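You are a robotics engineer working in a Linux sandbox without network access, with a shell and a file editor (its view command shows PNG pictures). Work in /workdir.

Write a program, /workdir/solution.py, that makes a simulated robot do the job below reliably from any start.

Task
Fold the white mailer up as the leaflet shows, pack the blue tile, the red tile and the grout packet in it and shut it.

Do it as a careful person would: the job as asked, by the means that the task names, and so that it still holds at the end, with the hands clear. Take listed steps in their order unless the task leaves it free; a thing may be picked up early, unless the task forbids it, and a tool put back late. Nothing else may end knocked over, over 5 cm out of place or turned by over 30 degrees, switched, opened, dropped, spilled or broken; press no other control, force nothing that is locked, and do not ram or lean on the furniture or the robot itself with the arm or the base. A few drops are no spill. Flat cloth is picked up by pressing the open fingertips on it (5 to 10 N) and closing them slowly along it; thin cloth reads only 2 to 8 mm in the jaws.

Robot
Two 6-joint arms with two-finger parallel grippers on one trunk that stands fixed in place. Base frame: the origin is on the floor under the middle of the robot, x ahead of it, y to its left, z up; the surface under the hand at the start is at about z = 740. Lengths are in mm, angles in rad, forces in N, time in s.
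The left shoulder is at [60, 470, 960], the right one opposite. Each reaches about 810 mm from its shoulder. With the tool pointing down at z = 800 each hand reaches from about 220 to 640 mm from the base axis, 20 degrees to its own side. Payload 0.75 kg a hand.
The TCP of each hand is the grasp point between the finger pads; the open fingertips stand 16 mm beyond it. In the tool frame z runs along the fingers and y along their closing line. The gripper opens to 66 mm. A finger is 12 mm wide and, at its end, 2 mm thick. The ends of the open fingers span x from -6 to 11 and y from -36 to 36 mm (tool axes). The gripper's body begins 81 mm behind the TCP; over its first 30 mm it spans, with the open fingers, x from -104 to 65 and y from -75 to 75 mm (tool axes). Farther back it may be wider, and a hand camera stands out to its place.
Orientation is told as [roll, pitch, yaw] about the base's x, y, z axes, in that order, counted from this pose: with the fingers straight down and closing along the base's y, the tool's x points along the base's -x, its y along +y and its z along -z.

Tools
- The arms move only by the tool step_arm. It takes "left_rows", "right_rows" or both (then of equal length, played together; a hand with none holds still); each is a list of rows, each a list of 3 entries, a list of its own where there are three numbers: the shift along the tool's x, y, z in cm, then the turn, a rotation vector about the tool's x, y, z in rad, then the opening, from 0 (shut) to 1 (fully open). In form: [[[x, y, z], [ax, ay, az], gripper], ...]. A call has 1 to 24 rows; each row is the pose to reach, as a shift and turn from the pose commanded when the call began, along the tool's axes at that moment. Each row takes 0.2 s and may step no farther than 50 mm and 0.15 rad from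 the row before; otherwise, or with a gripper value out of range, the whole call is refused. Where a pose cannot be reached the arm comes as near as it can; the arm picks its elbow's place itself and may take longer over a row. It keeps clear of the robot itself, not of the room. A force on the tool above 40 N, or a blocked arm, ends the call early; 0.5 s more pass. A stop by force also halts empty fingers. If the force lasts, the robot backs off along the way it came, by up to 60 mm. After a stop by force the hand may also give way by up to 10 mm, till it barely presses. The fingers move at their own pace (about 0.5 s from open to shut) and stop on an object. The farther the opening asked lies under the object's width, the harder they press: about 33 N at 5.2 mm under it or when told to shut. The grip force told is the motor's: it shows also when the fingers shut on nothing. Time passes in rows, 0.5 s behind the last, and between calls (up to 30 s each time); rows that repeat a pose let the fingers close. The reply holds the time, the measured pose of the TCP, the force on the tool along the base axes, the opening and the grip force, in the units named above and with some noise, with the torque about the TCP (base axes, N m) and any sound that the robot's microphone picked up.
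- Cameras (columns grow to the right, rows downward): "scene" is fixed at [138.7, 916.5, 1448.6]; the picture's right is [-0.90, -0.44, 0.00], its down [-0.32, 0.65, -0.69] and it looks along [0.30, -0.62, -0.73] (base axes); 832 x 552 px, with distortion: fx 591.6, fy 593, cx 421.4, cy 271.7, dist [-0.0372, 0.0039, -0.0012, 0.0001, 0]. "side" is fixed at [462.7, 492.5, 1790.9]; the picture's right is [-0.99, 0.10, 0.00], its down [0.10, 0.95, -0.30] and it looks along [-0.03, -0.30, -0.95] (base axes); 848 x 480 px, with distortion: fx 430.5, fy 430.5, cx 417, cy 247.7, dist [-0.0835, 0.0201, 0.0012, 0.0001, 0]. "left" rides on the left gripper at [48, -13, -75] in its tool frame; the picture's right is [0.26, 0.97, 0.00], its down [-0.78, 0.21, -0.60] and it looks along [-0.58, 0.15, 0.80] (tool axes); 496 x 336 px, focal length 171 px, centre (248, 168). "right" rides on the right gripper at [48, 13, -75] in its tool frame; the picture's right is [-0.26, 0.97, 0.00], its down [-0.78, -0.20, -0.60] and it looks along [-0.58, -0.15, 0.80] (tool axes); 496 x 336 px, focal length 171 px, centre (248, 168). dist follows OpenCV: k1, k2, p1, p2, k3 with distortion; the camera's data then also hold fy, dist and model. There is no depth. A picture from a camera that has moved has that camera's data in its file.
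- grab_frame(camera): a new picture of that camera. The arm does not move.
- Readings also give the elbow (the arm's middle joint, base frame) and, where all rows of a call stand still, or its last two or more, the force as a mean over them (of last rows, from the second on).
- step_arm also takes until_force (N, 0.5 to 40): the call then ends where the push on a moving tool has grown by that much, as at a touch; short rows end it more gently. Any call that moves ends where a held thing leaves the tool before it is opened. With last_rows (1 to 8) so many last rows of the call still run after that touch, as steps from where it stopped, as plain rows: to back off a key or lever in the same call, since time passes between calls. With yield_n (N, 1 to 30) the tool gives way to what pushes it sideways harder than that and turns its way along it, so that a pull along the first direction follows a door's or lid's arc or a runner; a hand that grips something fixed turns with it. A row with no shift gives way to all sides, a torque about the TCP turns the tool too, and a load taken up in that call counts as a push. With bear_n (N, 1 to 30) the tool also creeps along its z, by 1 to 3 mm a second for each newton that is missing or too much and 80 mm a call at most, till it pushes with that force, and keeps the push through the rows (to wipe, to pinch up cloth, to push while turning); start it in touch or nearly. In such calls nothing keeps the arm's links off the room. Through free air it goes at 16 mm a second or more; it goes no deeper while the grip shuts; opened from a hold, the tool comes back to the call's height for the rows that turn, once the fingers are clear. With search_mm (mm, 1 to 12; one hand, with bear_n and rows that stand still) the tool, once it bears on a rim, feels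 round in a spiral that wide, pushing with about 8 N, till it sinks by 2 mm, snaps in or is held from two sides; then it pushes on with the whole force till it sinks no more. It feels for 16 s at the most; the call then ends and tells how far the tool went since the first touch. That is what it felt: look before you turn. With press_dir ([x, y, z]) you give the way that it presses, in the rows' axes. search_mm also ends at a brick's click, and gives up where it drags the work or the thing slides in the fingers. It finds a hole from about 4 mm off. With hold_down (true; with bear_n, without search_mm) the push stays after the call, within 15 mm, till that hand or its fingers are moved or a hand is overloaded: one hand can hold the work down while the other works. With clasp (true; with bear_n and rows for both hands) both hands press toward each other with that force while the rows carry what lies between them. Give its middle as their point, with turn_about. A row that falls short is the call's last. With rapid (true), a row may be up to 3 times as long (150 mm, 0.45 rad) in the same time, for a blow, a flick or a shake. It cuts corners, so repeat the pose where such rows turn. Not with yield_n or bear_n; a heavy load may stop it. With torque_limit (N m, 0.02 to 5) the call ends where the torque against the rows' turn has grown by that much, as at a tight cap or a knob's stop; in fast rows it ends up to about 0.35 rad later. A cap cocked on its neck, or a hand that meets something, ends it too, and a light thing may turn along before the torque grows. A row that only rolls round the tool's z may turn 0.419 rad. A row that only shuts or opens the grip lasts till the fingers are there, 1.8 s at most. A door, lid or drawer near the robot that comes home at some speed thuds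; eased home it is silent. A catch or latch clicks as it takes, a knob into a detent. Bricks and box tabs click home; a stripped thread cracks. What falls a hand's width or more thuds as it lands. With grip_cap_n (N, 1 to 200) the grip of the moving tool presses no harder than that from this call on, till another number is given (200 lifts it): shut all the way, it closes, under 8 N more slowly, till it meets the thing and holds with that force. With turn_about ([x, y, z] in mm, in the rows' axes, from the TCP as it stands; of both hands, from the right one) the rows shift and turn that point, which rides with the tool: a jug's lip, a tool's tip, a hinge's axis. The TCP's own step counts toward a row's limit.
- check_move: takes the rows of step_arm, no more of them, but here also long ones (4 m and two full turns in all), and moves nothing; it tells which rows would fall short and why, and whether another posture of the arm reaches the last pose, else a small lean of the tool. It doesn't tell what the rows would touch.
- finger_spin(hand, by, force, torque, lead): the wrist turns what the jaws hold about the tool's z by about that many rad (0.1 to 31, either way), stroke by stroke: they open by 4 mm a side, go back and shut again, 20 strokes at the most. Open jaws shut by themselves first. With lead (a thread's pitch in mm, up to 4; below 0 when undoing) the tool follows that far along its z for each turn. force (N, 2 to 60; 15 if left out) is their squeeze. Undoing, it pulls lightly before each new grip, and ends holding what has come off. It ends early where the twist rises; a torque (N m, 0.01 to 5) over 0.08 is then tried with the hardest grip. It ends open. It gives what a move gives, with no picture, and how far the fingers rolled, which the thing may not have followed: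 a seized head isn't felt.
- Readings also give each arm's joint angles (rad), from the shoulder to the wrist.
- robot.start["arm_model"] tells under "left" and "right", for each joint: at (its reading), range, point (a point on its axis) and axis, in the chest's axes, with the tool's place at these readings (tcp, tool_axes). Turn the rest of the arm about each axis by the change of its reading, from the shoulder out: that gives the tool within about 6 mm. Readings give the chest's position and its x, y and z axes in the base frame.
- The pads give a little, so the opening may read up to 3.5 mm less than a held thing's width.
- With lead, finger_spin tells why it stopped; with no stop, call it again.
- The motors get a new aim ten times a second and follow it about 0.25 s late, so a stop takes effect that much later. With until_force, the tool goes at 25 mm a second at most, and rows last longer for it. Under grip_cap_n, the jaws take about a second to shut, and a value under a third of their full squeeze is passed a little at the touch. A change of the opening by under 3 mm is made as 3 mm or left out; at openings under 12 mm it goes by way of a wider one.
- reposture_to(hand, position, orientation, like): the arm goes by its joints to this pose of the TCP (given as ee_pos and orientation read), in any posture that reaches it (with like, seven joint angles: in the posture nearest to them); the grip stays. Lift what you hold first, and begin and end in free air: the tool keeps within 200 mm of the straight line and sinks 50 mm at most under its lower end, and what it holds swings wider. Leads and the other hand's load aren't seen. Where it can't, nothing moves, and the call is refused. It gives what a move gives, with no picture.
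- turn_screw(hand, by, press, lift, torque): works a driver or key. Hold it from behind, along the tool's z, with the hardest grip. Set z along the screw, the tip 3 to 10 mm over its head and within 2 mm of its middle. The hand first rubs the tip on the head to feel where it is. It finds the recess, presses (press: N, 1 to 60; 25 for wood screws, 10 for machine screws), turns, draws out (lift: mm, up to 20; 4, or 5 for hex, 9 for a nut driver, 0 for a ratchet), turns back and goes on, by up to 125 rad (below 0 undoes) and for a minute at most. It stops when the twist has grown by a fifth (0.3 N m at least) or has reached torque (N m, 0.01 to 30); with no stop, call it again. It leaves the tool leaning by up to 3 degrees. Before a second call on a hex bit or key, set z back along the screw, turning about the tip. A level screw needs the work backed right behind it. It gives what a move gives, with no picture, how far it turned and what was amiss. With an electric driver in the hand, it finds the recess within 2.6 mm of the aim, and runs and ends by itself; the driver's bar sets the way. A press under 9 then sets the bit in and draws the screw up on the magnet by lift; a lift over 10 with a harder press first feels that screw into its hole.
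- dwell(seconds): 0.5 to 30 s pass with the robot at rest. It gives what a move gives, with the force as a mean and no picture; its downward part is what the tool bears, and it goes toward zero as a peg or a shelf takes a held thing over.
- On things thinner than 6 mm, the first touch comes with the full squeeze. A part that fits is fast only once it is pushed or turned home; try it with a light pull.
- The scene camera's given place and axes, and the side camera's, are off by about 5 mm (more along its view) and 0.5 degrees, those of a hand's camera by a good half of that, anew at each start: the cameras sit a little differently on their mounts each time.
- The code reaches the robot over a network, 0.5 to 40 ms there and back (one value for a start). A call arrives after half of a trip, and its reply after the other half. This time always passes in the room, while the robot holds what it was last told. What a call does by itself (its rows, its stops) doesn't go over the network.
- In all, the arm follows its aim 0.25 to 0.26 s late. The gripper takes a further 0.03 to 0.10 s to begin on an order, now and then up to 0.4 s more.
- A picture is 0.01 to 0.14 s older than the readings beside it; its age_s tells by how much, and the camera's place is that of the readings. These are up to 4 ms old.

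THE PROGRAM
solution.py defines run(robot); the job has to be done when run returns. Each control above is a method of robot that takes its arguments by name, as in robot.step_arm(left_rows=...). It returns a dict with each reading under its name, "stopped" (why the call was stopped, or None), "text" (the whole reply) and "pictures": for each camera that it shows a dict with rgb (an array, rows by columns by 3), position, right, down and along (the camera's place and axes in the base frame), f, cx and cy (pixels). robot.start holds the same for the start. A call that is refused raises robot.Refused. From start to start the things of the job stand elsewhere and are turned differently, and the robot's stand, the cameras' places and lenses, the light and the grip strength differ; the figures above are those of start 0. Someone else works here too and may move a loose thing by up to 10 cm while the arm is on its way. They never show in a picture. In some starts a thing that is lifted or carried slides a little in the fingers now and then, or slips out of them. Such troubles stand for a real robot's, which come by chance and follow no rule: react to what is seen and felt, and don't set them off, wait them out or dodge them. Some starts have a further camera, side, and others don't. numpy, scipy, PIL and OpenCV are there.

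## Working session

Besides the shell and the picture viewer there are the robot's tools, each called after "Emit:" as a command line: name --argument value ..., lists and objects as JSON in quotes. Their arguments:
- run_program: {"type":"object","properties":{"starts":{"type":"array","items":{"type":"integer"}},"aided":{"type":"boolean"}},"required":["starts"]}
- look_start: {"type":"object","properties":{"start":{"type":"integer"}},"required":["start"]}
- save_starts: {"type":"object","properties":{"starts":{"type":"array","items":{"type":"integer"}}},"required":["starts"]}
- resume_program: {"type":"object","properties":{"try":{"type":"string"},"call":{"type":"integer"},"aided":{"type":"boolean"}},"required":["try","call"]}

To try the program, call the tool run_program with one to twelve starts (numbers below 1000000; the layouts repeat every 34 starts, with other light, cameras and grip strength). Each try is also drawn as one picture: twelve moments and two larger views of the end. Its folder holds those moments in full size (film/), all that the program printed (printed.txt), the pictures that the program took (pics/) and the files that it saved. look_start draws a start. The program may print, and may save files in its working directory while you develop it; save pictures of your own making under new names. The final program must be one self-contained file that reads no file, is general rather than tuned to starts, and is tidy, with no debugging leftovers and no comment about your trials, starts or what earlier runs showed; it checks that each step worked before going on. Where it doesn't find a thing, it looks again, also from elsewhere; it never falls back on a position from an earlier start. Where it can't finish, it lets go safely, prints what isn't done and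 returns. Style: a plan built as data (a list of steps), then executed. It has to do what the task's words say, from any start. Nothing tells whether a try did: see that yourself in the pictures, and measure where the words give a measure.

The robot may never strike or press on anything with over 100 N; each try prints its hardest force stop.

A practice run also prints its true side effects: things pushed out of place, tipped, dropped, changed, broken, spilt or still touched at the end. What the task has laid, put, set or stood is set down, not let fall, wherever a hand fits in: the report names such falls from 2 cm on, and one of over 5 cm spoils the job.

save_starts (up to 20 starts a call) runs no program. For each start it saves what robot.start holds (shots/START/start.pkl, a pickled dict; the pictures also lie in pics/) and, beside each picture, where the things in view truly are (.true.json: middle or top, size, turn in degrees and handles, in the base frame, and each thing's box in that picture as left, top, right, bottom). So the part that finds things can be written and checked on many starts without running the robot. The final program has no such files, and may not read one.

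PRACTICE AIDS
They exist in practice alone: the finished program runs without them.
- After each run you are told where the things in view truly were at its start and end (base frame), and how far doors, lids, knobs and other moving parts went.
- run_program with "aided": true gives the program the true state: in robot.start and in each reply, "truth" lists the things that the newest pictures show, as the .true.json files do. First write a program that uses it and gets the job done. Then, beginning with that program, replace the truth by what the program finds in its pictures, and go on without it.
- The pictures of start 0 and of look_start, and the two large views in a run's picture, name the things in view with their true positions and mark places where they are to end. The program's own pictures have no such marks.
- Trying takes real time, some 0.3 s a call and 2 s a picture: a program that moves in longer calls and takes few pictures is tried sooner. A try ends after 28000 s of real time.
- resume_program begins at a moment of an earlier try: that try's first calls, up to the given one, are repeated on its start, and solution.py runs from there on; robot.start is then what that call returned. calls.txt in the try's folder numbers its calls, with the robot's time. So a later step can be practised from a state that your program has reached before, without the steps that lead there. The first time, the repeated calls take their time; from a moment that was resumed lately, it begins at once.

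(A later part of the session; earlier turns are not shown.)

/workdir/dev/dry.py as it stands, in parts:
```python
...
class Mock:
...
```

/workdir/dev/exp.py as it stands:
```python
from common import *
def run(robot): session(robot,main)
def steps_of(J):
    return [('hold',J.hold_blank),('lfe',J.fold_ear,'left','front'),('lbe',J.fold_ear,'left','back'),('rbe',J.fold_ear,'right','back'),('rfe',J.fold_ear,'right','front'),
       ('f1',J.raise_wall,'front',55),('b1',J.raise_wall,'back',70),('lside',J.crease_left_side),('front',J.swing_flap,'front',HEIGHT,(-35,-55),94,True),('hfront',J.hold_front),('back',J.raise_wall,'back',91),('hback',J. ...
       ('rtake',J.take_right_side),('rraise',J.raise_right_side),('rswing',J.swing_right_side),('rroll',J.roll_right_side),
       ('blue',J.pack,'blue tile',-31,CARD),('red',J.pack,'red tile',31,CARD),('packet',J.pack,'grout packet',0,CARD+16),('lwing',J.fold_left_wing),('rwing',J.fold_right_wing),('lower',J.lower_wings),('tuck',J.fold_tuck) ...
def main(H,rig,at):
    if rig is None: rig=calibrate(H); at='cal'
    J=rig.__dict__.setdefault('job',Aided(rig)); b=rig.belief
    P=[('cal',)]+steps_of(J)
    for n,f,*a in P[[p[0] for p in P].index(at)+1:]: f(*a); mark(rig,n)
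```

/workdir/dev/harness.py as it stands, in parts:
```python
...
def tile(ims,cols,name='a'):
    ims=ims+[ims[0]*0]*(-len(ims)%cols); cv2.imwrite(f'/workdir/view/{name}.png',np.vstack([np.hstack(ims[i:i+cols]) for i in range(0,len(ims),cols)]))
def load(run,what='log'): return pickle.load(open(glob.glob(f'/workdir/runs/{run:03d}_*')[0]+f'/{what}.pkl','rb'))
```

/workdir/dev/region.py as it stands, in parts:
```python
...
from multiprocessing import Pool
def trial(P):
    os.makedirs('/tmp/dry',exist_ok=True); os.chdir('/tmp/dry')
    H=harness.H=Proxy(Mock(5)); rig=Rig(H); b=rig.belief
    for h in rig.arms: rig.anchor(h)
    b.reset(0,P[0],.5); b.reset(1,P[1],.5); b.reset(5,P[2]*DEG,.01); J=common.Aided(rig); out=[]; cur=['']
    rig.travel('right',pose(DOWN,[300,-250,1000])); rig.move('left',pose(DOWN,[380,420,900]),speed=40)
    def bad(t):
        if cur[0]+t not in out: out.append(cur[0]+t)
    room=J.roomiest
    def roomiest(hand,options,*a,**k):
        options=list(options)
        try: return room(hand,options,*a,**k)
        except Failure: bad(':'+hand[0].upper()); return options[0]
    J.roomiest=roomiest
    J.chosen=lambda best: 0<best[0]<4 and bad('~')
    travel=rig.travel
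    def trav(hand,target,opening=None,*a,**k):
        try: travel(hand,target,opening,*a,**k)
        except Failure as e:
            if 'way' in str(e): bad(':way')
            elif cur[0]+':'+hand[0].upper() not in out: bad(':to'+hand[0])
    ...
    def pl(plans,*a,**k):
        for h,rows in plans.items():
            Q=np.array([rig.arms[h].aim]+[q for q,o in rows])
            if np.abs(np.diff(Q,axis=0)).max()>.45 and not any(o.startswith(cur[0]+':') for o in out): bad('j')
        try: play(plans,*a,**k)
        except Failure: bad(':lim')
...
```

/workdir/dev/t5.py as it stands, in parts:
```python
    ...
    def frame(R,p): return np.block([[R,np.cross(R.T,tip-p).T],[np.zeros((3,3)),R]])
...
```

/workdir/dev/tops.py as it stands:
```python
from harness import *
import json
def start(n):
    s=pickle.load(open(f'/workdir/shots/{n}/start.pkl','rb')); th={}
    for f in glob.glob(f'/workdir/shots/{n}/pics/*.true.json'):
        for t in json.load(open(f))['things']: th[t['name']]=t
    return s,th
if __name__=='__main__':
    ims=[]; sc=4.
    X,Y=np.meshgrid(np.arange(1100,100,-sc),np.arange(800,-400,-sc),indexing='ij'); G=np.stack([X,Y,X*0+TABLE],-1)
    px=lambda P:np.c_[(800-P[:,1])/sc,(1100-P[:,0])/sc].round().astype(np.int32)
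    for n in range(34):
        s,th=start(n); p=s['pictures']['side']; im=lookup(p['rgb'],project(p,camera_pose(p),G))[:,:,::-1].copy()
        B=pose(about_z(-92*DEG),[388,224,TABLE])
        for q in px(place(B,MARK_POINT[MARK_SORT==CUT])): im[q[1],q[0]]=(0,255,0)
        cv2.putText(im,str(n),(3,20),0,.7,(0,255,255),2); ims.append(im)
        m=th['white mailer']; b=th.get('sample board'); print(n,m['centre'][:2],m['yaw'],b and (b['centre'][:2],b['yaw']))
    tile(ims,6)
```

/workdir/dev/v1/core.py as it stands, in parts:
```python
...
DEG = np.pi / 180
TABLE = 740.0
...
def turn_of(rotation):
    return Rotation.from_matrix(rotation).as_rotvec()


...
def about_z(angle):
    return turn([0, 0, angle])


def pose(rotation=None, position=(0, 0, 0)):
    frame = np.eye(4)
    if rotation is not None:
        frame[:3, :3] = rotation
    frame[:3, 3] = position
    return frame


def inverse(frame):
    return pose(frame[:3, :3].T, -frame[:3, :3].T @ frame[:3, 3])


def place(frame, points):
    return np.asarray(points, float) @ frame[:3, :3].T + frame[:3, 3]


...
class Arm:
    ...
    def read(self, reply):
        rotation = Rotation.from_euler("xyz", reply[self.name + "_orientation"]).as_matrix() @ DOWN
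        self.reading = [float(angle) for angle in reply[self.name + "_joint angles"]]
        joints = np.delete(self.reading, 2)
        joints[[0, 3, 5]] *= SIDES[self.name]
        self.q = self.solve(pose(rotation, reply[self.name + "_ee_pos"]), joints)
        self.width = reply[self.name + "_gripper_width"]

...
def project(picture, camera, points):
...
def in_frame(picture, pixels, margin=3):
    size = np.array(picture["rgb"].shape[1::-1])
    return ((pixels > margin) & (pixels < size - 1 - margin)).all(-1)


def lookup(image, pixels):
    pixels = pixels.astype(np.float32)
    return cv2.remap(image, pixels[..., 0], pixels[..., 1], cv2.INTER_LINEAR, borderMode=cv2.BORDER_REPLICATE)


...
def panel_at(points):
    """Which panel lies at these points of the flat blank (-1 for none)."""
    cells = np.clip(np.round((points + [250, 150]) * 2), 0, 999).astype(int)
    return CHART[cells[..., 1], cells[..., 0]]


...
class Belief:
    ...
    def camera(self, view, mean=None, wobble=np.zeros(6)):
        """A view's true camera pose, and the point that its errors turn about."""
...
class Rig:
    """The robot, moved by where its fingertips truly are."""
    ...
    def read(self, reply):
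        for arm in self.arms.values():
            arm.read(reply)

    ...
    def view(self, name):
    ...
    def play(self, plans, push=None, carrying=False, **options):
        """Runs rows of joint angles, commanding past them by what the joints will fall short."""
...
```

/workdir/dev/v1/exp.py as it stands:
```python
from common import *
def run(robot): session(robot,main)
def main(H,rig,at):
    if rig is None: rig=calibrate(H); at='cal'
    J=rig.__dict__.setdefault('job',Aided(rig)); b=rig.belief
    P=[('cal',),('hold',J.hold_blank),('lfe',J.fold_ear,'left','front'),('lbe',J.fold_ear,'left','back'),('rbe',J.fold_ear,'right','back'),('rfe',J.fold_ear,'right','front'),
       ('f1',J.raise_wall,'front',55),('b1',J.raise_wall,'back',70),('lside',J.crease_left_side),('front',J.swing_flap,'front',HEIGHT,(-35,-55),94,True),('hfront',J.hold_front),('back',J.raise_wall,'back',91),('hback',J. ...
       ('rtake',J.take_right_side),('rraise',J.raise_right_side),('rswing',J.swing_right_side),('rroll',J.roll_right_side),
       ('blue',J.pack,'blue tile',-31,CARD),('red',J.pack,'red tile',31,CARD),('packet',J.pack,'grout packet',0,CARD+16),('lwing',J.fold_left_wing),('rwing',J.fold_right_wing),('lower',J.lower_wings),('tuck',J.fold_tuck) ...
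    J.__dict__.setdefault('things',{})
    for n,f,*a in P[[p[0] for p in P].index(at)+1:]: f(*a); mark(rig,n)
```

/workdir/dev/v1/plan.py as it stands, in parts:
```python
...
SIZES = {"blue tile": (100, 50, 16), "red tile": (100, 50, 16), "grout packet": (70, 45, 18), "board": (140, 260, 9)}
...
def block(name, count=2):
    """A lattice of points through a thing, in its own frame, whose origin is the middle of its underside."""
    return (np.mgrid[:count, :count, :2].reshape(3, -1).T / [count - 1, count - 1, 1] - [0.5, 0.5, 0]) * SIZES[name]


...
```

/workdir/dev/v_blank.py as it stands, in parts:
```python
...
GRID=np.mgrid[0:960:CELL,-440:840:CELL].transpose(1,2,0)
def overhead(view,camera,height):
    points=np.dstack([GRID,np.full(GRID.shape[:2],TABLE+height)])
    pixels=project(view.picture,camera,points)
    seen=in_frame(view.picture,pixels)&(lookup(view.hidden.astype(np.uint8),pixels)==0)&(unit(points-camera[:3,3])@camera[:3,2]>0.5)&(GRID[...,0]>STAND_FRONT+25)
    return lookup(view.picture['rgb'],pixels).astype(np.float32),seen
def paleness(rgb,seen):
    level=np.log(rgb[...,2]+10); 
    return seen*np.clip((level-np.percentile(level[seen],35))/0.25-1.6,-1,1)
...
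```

View /workdir/view/a.png

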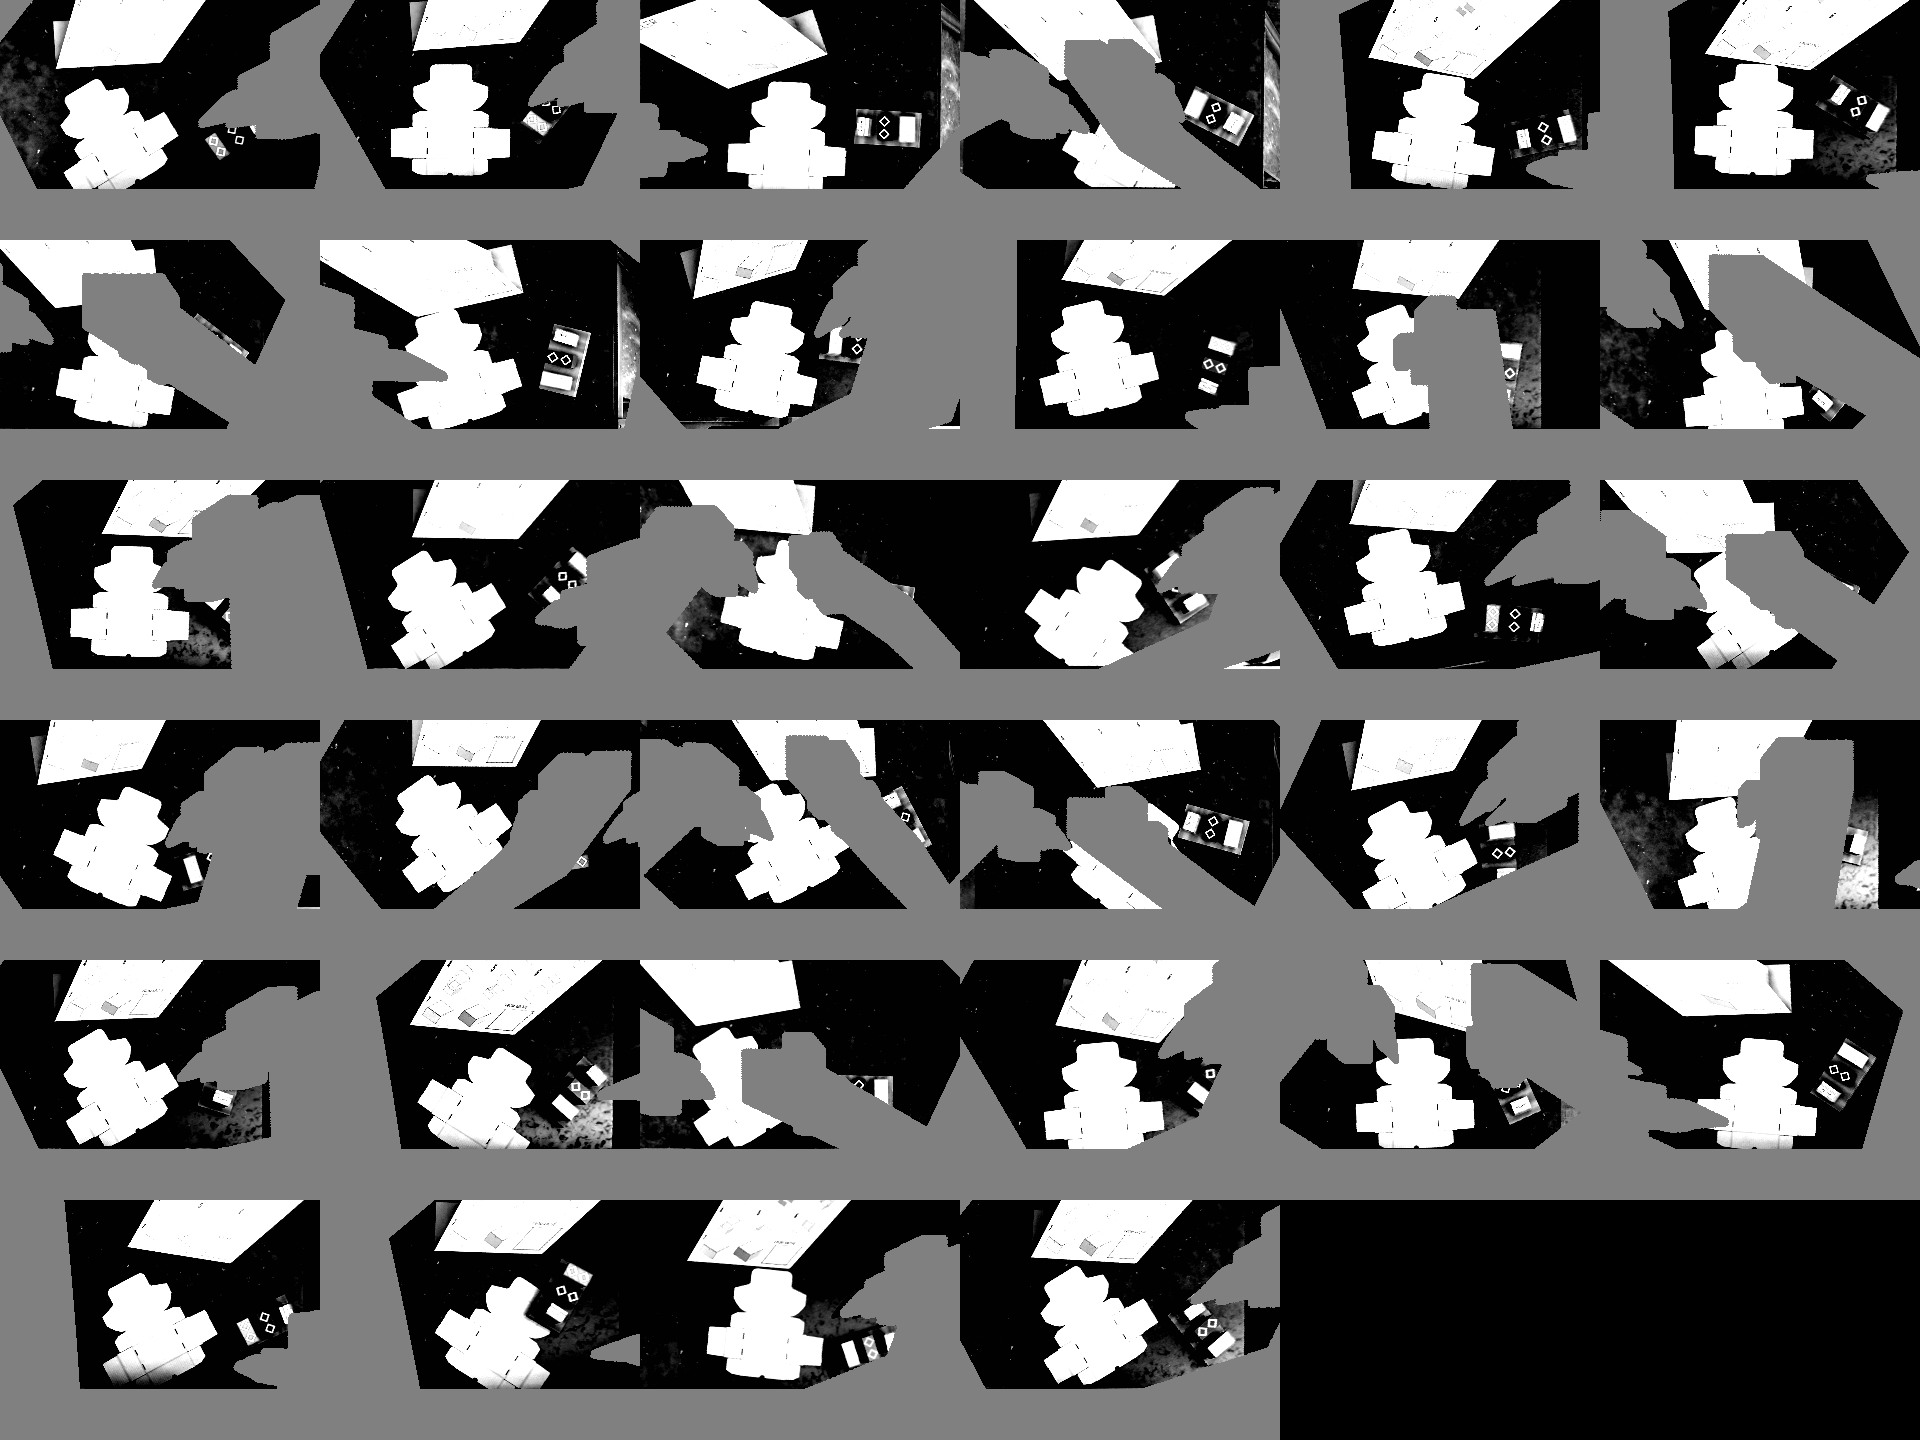

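```bash
cd /workdir/dev; cat > v_col.py <<'E'
from v_blank import *
ims=[]; pts=[]
im=np.full((800,1600,3),255,np.uint8)
for n in range(34):
    s,th=start(n); rig=Rig(Mock(n)); rig.robot.grab_frame=lambda camera:s
    c0=np.mean([th[k]['centre'] for k in ('blue tile','red tile','grout packet') if k in th],0)
    for c in ('right','scene','side','left'):
        v=rig.view(c); C=rig.belief.camera(v)[0]
        rgb,seen=overhead(v,C,0); dark=seen&(paleness(rgb,seen)<-.5); tab=np.median(rgb[dark],0)
        G=np.mgrid[-160:160:2.,-160:160:2.].transpose(1,2,0)+c0[:2]; P=np.dstack([G,np.full(G.shape[:2],765.)]); px=project(v.picture,C,P)
        r=lookup(v.picture['rgb'],px); ok=in_frame(v.picture,px)&(lookup(v.hidden.astype(np.uint8),px)==0)
        if c in('right','scene'): ims.append((r*np.where(ok,1,.3)[...,None]).astype(np.uint8)[::-1,::-1,::-1])
        q=r[ok][::23].astype(float)
        for k,ref in enumerate((np.array([1,1,1.]),(tab+10)/[1.45,1.1,1])):
            L=np.log((q+10)/ref)
            for a,col in zip(L,q):
                x,y=int(300+800*k+(a[0]-a[1])*330),int(400-(a[2]-a[1])*330)
                if 0<=x<1600 and 0<=y<800: im[y,x]=col[::-1]
tile(ims,10); a=cv2.imread('/workdir/view/a.png'); cv2.imwrite('/workdir/view/a.png',np.vstack([a,im[80:680]]))
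E
python3 v_col.py
```

```text
(no output)
```

View /workdir/view/a.png

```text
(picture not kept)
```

```bash
cd /workdir/dev
cat > v_thing.py <<'E'
from v_blank import *
from plan import SIZES,block
def tint(rgb,name):
    level=np.log(cv2.GaussianBlur(rgb.astype(np.float32),(0,0),0.8)+10)
    r,b=level[...,0]-level[...,1],level[...,2]-level[...,1]
    if name=='board':
        brown=(r-b>0.2)
        return np.minimum(np.median((r+b)[brown])-0.07-r-b,r-b-0.2)
    return {'blue tile':np.minimum(b-r-0.22,-r),'red tile':np.minimum(r+b/2-0.33,0.05-b),'grout packet':np.minimum(b-0.1,r-0.02),'white':np.minimum(0.22-abs(r)-abs(b),level[...,1]-4.6)}[name]
def fit_thing(name,views,frame):
    scores=[]
    for view,camera in views:
        own,white=(np.clip(tint(view.picture['rgb'],k)/0.08+.5,0,1) for k in (name,'white'))
        scores.append(~view.hidden*(np.maximum(2*own,1.3*white*(name!='board'))-1))
    def cover(frame):
        total=0
        for (view,camera),score in zip(views,scores):
            pixels=project(view.picture,camera,place(frame,block(name)))
            x,y,w,h=cv2.boundingRect(np.clip(pixels,0,np.array(score.shape[::-1])-2).astype(np.float32))
            mask=cv2.fillConvexPoly(np.zeros((h+1,w+1),np.uint8),cv2.convexHull(((pixels-[x,y])*16).round().astype(np.int32)),255,cv2.LINE_AA,4)
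            total+=(mask*score[y:y+h+1,x:x+w+1]).sum()/255
        return total
    best=max(((cover(f),f) for f in [frame@pose(about_z(a*DEG)) for a in range(-90,90,15)]),key=lambda p:p[0])
    for size in (8,4,2,1,.5):
        while True:
            tried=max(((cover(f),f) for f in [best[1]@pose(about_z(a*size/40),[x*size,y*size,0]) for x,y,a in np.r_[np.eye(3),-np.eye(3)]]),key=lambda p:p[0])
            if tried[0]<=best[0]: break
            best=tried
    return best[1]
def spot(name,views,h):
    votes=sum(seen*(tint(rgb,name)>0) for rgb,seen in (overhead(v,C,h+SIZES[name][2]) for v,C in views))
    votes=cv2.GaussianBlur(votes.astype(np.float32),(0,0),4); return votes.max(),pose(None,[*GRID.reshape(-1,2)[votes.argmax()],TABLE+h])
if __name__=='__main__':
    out={}
    for n in range(34):
        s,th=start(n); rig=Rig(Mock(n)); rig.robot.grab_frame=lambda camera:s; t=time.time()
        V={c:(v:=rig.view(c),rig.belief.camera(v)[0]) for c in ('scene','side','right','left')}; views=[V['scene'],V['side'],V['right']]; F={}; L=[]
        for name in SIZES:
            q,f=spot(name,views,9) if name!='board' else (0,pose(None,[*np.mean([f[:2,3] for f in F.values()],0),TABLE]))
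            F[name]=f=fit_thing(name,views,f); k=th.get('sample board' if name=='board' else name); yaw=turn_of(f[:3,:3])[2]/DEG
            L.append('%.1f %3.0f %3.0f %3.0f'%(q,*(f[:2,3]-k['centre'][:2]),(yaw-k['yaw']+90)%180-90) if k else '-'*15)
            if k and name=='board': F[name]=pose(about_z(k['yaw']*DEG),[*k['centre'][:2],TABLE])
        print(n,' | '.join(L),'%.1fs'%(time.time()-t))
        m=th['white mailer']; B=pose(about_z(m['yaw']*DEG),[*m['centre'][:2],0])
        P=np.array([paleness(*overhead(*V[c],0)) for c in ('scene','side')]); own=cv2.dilate((panel_at((GRID-B[:2,3])@B[:2,:2])>=0).astype(np.uint8),np.ones((11,11)))>0
        leaf=cv2.morphologyEx(((P.min(0)>-.3)&(P.max(0)>.5)&~own&(GRID[...,0]>600)&(GRID[...,1]>-150)).astype(np.uint8),cv2.MORPH_OPEN,np.ones((5,5)))>0
        out[n]=dict(F=F,B=B,leaf=leaf)
    pickle.dump(out,open('layouts.pkl','wb'))
E
python3 v_thing.py
```

```text
0 1.7   7   4  -0 | 1.8   8   5  -0 | 0.2  -6 -24  64 | 0.0   7   5   0 0.3s
1 2.2  -3  -3   1 | 1.9   4   4   3 | 0.4   0   6  -1 | --------------- 0.3s
2 1.6  -3  -0  -0 | 1.5  -2  -0  -2 | 0.6  -1  -0   1 | --------------- 0.3s
3 1.8   3  -3  -0 | 1.4   9   7  -0 | 0.5   8   1  -9 | 0.0   9   6   1 0.3s
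4 1.7  -3   0  -9 | 1.7  -3   7  -9 | 0.8  -3   6  -9 | 0.0  -5   6  -2 0.3s
5 1.7 -15   6  -0 | 1.8  -7  -2  -2 | 1.1  -4  -5   1 | 0.0  -9  -0  -5 0.3s
6 0.9  -1 -13  -4 | 1.3   0  -9  -7 | 0.5  -7   1  -4 | 0.0  -5 -16  -0 0.3s
7 2.1   2   2  -0 | 1.2   8  20  -0 | 0.5   8  19  -1 | --------------- 0.3s
8 2.4   5  -6   4 | 2.0  10  -8   5 | 0.6   2  -4  -2 | 0.0   9 -13   3 0.3s
9 1.1   1  -4  -0 | 1.5   1  -2   1 | 0.5   2  -4   1 | 0.0   1  -5  -0 0.3s
10 1.5  -1 -11   3 | 0.8  -1  -7   3 | 0.3  -4 -11  -2 | --------------- 0.3s
11 0.6  34  -7   2 | 0.7  27  -2   1 | 0.5  -1   1  -1 | 0.0   4   4   3 0.3s
12 0.7  17 -29  -4 | 0.7  11 -24  -2 | 0.2  13 -32  -4 | --------------- 0.3s
13 2.1  -2  -4   0 | 2.0  -4  -1   0 | 0.9  -3   1   2 | --------------- 0.3s
14 1.3   2  -2  -3 | 1.2  -1  -0  -3 | 0.2   5  -7  -3 | 0.0   2  -4   1 0.3s
15 1.9  -3  -6   0 | 1.5 -12   7   6 | 1.0 -21   1   1 | 0.0 -23  -1  -4 0.3s
16 2.1  -2  -1   0 | 2.2   0  -1  -0 | 0.8  -3  -5  -0 | --------------- 0.3s
17 1.5  -5  -2   2 | 1.2  -0 -12  -3 | 0.4   3  -8  -4 | 0.0 -11  -7  -4 0.3s
18 1.3  10  -8   9 | 0.8  27 -19  83 | 0.2   1 -27  -2 | 0.0   5 -21  -4 0.3s
19 2.1   0  20  -7 | 1.0  -5   1  -0 | 0.4  -6  -6   2 | 0.0 180 -305 -29 0.4s
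20 1.4 -25   3  -1 | 1.2 -15   6  21 | 0.6  -3   7   2 | 0.0  -8 124  40 0.3s
21 1.7  -5 -14   0 | 1.9  -3 -12   0 | 0.8  -0  -6   5 | --------------- 0.3s
22 1.4   4  -6  -1 | 1.1   2  -6   7 | 0.4   7  -9   1 | 0.0  10  -7   1 0.3s
23 0.7  10 -34  -1 | 1.0  -1 -12  76 | 0.4  -2   8  -2 | --------------- 0.3s
24 1.4  29  20   3 | 0.9  22  18   4 | 0.6  16  12   6 | 0.0  17  18   3 0.3s
25 0.9   6  -8  -0 | 1.1   1  25 -85 | 0.6   8  -5  14 | 0.0   5  -7  -1 0.3s
26 2.2  -6   6  -1 | 1.3 -10   8   0 | 0.5  -3  21  78 | 0.0 -13  14  -0 0.3s
27 1.9  -5  -4   2 | 1.3  -6  -4   2 | 0.2  -3  -8   0 | 0.0  -3 -11  -2 0.3s
28 1.7   1 -13   2 | 1.2  -0   9  -2 | 0.9  -2   7  -5 | 0.0  -1  11   1 0.3s
29 2.3   0   4  -0 | 1.8   1   5   0 | 0.6  -0   6   1 | --------------- 0.3s
30 2.2  -3   8   2 | 1.7  -1   9  -8 | 0.7  -3   3   1 | 0.0  -3   9   1 0.3s
31 2.2  -2  -3  -1 | 1.8  -3  -0  -6 | 0.7   8  -3 -46 | 0.0 -11   9  -4 0.3s
32 1.2  20 -20   2 | 1.0   3 -21  88 | 0.2  32 -30  -1 | 0.0  22 -28   3 0.3s
33 0.9   5 -14  -1 | 1.1   7 -11  -1 | 0.7   7 -11  -1 | 0.0   6 -11   0 0.3s
```

```bash
cd /workdir/dev; cat > v_room.py <<'E'
from v_thing import *
L=pickle.load(open('layouts.pkl','rb')); edge=MARK_POINT[MARK_SORT==CUT]
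def boardgap(F,P):
    q=np.abs(place(inverse(F),P)[:,:2])-[70,130]; return (np.linalg.norm(np.maximum(q,0),axis=1)+np.minimum(q.max(1),0)).min()
def leafgap(leaf,P):
    D=cv2.distanceTransform((~leaf).astype(np.uint8),cv2.DIST_L2,5)*CELL; i=((P[:,:2]-GRID[0,0])/CELL).round().astype(int); return D[i[:,0],i[:,1]].min()
if __name__=='__main__':
  print('   '+' | '.join(' '.join('%3d'%x for x in (330,355,380))+' @%d'%a for a in (-85,-95,-105,-115)))
  for n,l in L.items():
    row=[]
    for a in (-85,-95,-105,-115):
        r=[]
        for x in (330,355,380):
            ys=[y for y in range(230,420,5) if boardgap(l['F']['board'],P:=place(pose(about_z(a*DEG),[x,y,0]),edge))>10][:1]
            P=place(pose(about_z(a*DEG),[x,ys[0],0]),edge); r.append(('%3d'%ys[0] if ys[0]>230 else '  .')+('L' if leafgap(l['leaf'],P)<8 else ' '))
        row.append(''.join(r))
    print('%2d'%n,'     | '.join(row))
E
python3 v_room.py
```

```text
   330 355 380 @-85 | 330 355 380 @-95 | 330 355 380 @-105 | 330 355 380 @-115
 0 320 325 325      | 300 315 330      | 280 295 310      | 280 265 280 
 1 250 280 315      |   . 240 270      | 280 260 255      | 320 305 290 
 2   .   .L235L     |   . 235 235L     |   .   .   .L     |   .   .   . 
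 3   .   .   .L     |   .   .   .L     |   .   .   .L     |   .   .   .L
 4   .   .   .L     |   .   .   .L     |   .   .   .L     |   .   .   .L
 5   .   .   .      |   .   .   .      |   .   .   .      |   .   .   . 
 6 290 295 285      | 310 330 325      | 310 335 360      | 360 350 355 
 7   .   .   .L     |   .   .   .L     |   .   .   .      |   .   .   . 
 8 280 295 335      | 315 310 315      | 350 345 345      | 380 380 375 
 9   .   .   .      |   .   .   .      |   .   .   .      |   .   .   . 
10 405 405 405      | 405 405 400      | 405 405 405      | 385 400 400 
11 280 280L260L     | 275 270L270L     | 280 275L265L     | 235 265L270L
12 235 260 285      |   .   . 255      | 255 235   .      | 290 280 265 
13   .   .   .      |   .   .   .      |   .   .   .      | 235 250 240 
14 255 260 260      |   .   . 265      |   .   .   .      | 245 240 235 
15 245 260 270      | 265 280 300      | 290 295 310      | 320 335 325 
16 330 330 330      | 330 330 325      | 325 335 330      | 310 300 330 
17 265 270 270L     | 270 270 265L     |   . 270 270L     |   .   . 235L
18 390 390 390      | 385 395 395      | 375 385 390      | 360 365 375 
19   .   .   .      |   .   .   .      |   .   .   .      |   .   .   . 
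20   .   .   .      |   .   .   .      |   .   .   .      |   .   .   . 
21   .   .   .      |   .   .   .L     |   .   .   .      |   .   .   . 
22 275 275 280      | 280 280 285      | 275 280 280      | 275 280 280 
23   . 300L300L     |   .   .L270L     | 250 245L240L     | 290 280L275L
24 280 280 285      | 285 285 280      |   . 255 285      | 240 235   . 
25   .   .L  .L     |   .   .   .L     |   .   .L  .L     |   .   .L  .L
26 330 335 335      | 335 335 335      | 290 335 335      | 320 320 310 
27   .   .L  .L     |   .   .L  .L     |   .   .L  .L     |   .   .L  .L
28   .   .   .      |   .   .   .      |   .   .   .      |   . 240 255 
29   .   . 235      |   .   .   .      |   .   .   .      |   .   .   . 
30   .   .   .      |   .   .   .      |   .   .   .      |   .   .   . 
31   .   . 235      |   .   .   .      |   .   .   .      | 260 260 250 
32 275 280 280      | 275 280 285      | 265 270 275      | 245 255 260 
33   .   . 245      |   .   .   .      | 235   .   .      | 255 260 250 
```

```bash
cd /workdir/dev
python3 - <<'E'
s=open('region.py').read()
s=s.replace("except Failure: bad(':'+hand[0].upper()); return options[0]","""except Failure:
            bad(':'+hand[0].upper())
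            if VERB:
                print('--',cur[0]); os.environ['W']='-25'
                try: room(hand,options,*a,**k)
                except Failure: pass
                del os.environ['W']
            return options[0]""")
s=s.replace("""        try: play(plans,*a,**k)""","""            if VERB and (np.abs(np.diff(Q,axis=0)).max()>.45 or (Q<LOWER).any() or (Q>UPPER).any()): print('  !',cur[0],h,'jump %.2f'%np.abs(np.diff(Q,axis=0)).max(),Q[0,2:],Q[-1,2:],Q[:,2:].min(0),Q[:,2:].max(0))
        try: play(plans,*a,**k)""")
s=s.replace("def trial(P):","VERB=os.environ.get('V')\ndef trial(P):")
open('region.py','w').write(s)
E
V=1 python3 region.py "(338,)" "(335,)" "(-96,)" | cut -c1-170;  V=1 python3 region.py "(338,)" "(260,)" "(-96,)" | cut -c1-170
```

```text
338 335 -96 rfe~ b1j front:L hfront:R back~ backj hback:lim lrollj rtake:R rswing:lim rwing:R rwing:lim lowerj lower:lim tuck:R
  ! b1 left jump 0.51 [ 1.2 -0.2  1.7  0.2] [ 2.  -0.3  0.9  0.4] [ 1.2 -2.   0.3  0.2] [ 2.6 -0.2  1.7  2.3]
-- front
(-35, 1, 0) [ 3. -1. 20. 34. 37.] [ 91. 117.  39.] [ 129. -212.   44.]
(-35, 1, 20) [ 3. -1. 14. 22. 26.] [ 91. 117.  39.] [ 129. -212.   44.]
(-35, -1, 0) [ 3. -1. 20. 34. 37.] [ 91. 117.  39.] [-123.  212.   44.]
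(-35, -1, 20) [ 3. -1.  9. 14. 24.] [ 91. 117.  39.] [-123.  212.   44.]
(-55, 1, 0) [ 5. -1. 20. 25. 26.] [ 91. 117.  39.] [ 149. -213.   44.]
(-55, 1, 20) [ 5. -1. 14. 22. 28.] [ 91. 117.  39.] [ 149. -213.   44.]
(-55, -1, 0) [ 5. -1. 20. 30. 30.] [ 91. 117.  39.] [-143.  213.   44.]
(-55, -1, 20) [ 5. -1.  9. 14. 26.] [ 91. 117.  39.] [-143.  213.   44.]
-- hfront
(62, 10) no posture 0.65 [-1.1 -1.5 -2.5] [ 0.1  0.1 -0.2] [0.7 1.1 2.4]
(62, 18) no posture 0.62 [-1.5 -1.7 -0.1] [0.2 0.2 0.2] [ 1.1  1.3 -0. ]
(62, 3) no posture 0.64 [0.2 0.3 0.9] [0.1 0.1 0.3] [-0.6 -0.7 -1. ]
(55, 10) no posture 0.42 [-0.6 -0.6  0.2] [0.3 0.3 0.5] [ 0.1  0.2 -0.3]
(55, 18) no posture 0.37 [-0.9 -1.  -0.1] [0.4 0.3 0.4] [ 0.5  0.6 -0. ]
(55, 3) no posture 0.4 [-0.2 -0.2  0.4] [0.3 0.3 0.5] [-0.3 -0.2 -0.6]
  ! back left jump 0.59 [ 1.7 -0.2  1.2  0.3] [ 2.7 -0.3 -0.5  0.1] [ 1.7 -0.4 -0.5 -0.7] [2.7 0.6 1.2 0.3]
  ! hback right jump 0.41 [ 0.8 -1.3  0.1  0.9] [ 0.7 -2.1 -0.2  2. ] [ 0.7 -2.1 -0.2  0.9] [ 0.8 -1.3  0.1  2. ]
  ! hback right jump 0.41 [ 0.7 -1.7 -0.1  1.6] [ 0.7 -2.1 -0.2  2. ] [ 0.7 -2.1 -0.2  1.6] [ 0.7 -1.7 -0.1  2. ]
  ! hback right jump 0.49 [ 0.7 -1.7 -0.1  1.6] [ 0.4 -2.7 -0.3  2.6] [ 0.4 -2.7 -0.3  1.6] [ 0.7 -1.7 -0.1  2.6]
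  ! lroll left jump 0.46 [ 2.5  0.4  0.3 -0.6] [ 2.5 -0.4  0.3  0.4] [ 2.5 -0.4  0.3 -0.6] [2.5 0.4 0.3 0.4]
-- rtake
(1, 194, -33, 16, 50) no posture 0.2 [0.6 0.6 1.9 2.6 2.8 2.9 2.9 2.9] [-0.2 -0.2 -0.1 -0.3 -0.5 -0.7 -0.7 -0.7] [ 0.8  0.8 -0.4 -1.2 -1.4 -1.5 -1.5 -1.5]
(1, 194, -33, 16, 56) no posture 0.2 [0.2 0.3 0.7 2.1 2.7 2.9 2.9 2.8] [-0.3 -0.3 -0.2 -0.1 -0.3 -0.5 -0.6 -0.4] [ 1.2  1.2  0.8 -0.6 -1.2 -1.4 -1.5 -1.3]
(1, 194, -33, 16, 62) no posture 0.6 [0.1 0.1 0.3 0.7 2.  2.7 2.6 2.5] [-0.5 -0.5 -0.3 -0.2 -0.1 -0.3 -0.3 -0.2] [ 1.3  1.3  1.2  0.8 -0.5 -1.2 -1.2 -1. ]
  ! rswing right jump 0.21 [ 1.2  2.5 -0.2 -1.1] [ 0.2  2.9 -0.7 -1.5] [ 0.2  2.5 -0.7 -1.5] [ 1.2  2.9 -0.2 -1.1]
-- rwing
(-8, 1) no posture 0.2 [0.8 0.9 0.8 0.5 0.6] [0.9 0.7 0.7 0.9 0.7] [2.3 2.1 2.2 2.5 2.5]
(-8, -1) no posture 0.2 [0.7 0.8 0.8 0.5 0.5] [0.9 0.8 0.7 0.9 0.7] [-0.9 -1.  -0.9 -0.6 -0.6]
(0, 1) no posture 0.2 [0.8 0.8 0.7 0.4 0.5] [0.6 0.6 0.5 0.8 0.5] [2.2 2.1 2.2 2.6 2.6]
(0, -1) no posture 0.2 [0.8 0.8 0.7 0.4 0.4] [0.6 0.6 0.5 0.8 0.6] [-0.9 -1.  -0.9 -0.5 -0.5]
(10, 1) no posture 0.36 [0.6 0.6 0.5 0.2 0.1] [0.4 0.4 0.4 0.7 0.4] [2.3 2.3 2.5 2.8 2.9]
(10, -1) no posture 0.2 [0.6 0.6 0.4 0.2 0.1] [0.5 0.4 0.4 0.8 0.5] [-0.8 -0.8 -0.6 -0.3 -0.2]
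  ! rwing right jump 0.22 [0.2 0.8 0.9 2.3] [0.2 0.5 0.9 2.5] [0.2 0.5 0.7 2.1] [0.7 0.9 0.9 2.5]
  ! lower left jump 0.88 [ 2.4  0.1  0.7 -0.2] [ 3.  -0.3 -0.9 -0. ] [ 2.4 -0.5 -0.9 -1.1] [3.  0.9 0.7 0.3]
  ! lower right jump 0.16 [0.4 0.6 0.8 2.4] [0.4 0.6 0.7 2.5] [0.2 0.5 0.7 2.4] [0.4 0.6 0.9 2.6]
-- tuck
(0, 1) no posture 0.88 [-0.5 -0.6 -0.5 -0.5 -0.5 -0.5] [-0.6 -0.5 -0.5 -0.5 -0.6 -0.6] [-0.2 -0.1 -0.6 -1.1 -1.5 -1.9]
(0, -1) no posture 0.88 [2.6 2.5 2.6 2.6 2.6 2.6] [0.6 0.5 0.5 0.5 0.5 0.6] [-0.2 -0.1 -0.6 -1.1 -1.5 -1.9]
(-12, 1) no posture 0.75 [-0.6 -0.7 -0.8 -1.  -1.1 -1.1] [-0.9 -0.7 -0.7 -0.7 -0.6 -0.5] [-0.1  0.  -0.4 -0.7 -1.  -1.3]
(-12, -1) no posture 0.72 [2.5 2.4 2.3 2.2 2.1 2. ] [0.9 0.7 0.7 0.7 0.6 0.5] [-0.1  0.  -0.3 -0.6 -0.9 -1.3]
338 260 -96 rfe~ b1j front:L back~ backj rtake~
  ! b1 left jump 0.69 [ 1.2  2.9 -1.6  0.1] [ 1.9  2.9 -0.8  0.2] [ 1.2  1.5 -1.6  0.1] [ 2.5  2.9 -0.1  1.6]
-- front
(-35, 1, 0) [ 3. -1. 20. 34. 37.] [ 91. 117.  39.] [ 129. -212.   44.]
(-35, 1, 20) [ 3. -1. 14. 22. 26.] [ 91. 117.  39.] [ 129. -212.   44.]
(-35, -1, 0) [ 3. -1. 20. 34. 37.] [ 91. 117.  39.] [-123.  212.   44.]
(-35, -1, 20) [ 3. -1.  9. 14. 24.] [ 91. 117.  39.] [-123.  212.   44.]
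(-55, 1, 0) [ 5. -1. 20. 25. 26.] [ 91. 117.  39.] [ 149. -212.   44.]
(-55, 1, 20) [ 5. -1. 14. 22. 28.] [ 91. 117.  39.] [ 149. -212.   44.]
(-55, -1, 0) [ 5. -1. 20. 30. 30.] [ 91. 117.  39.] [-143.  212.   44.]
(-55, -1, 20) [ 5. -1.  9. 14. 26.] [ 91. 117.  39.] [-143.  212.   44.]
  ! back left jump 0.54 [ 1.7 -0.2  1.2  0.2] [ 2.6  2.3  0.5 -2.8] [ 1.7 -0.2  0.3 -2.8] [2.6 2.3 1.2 0.2]
```

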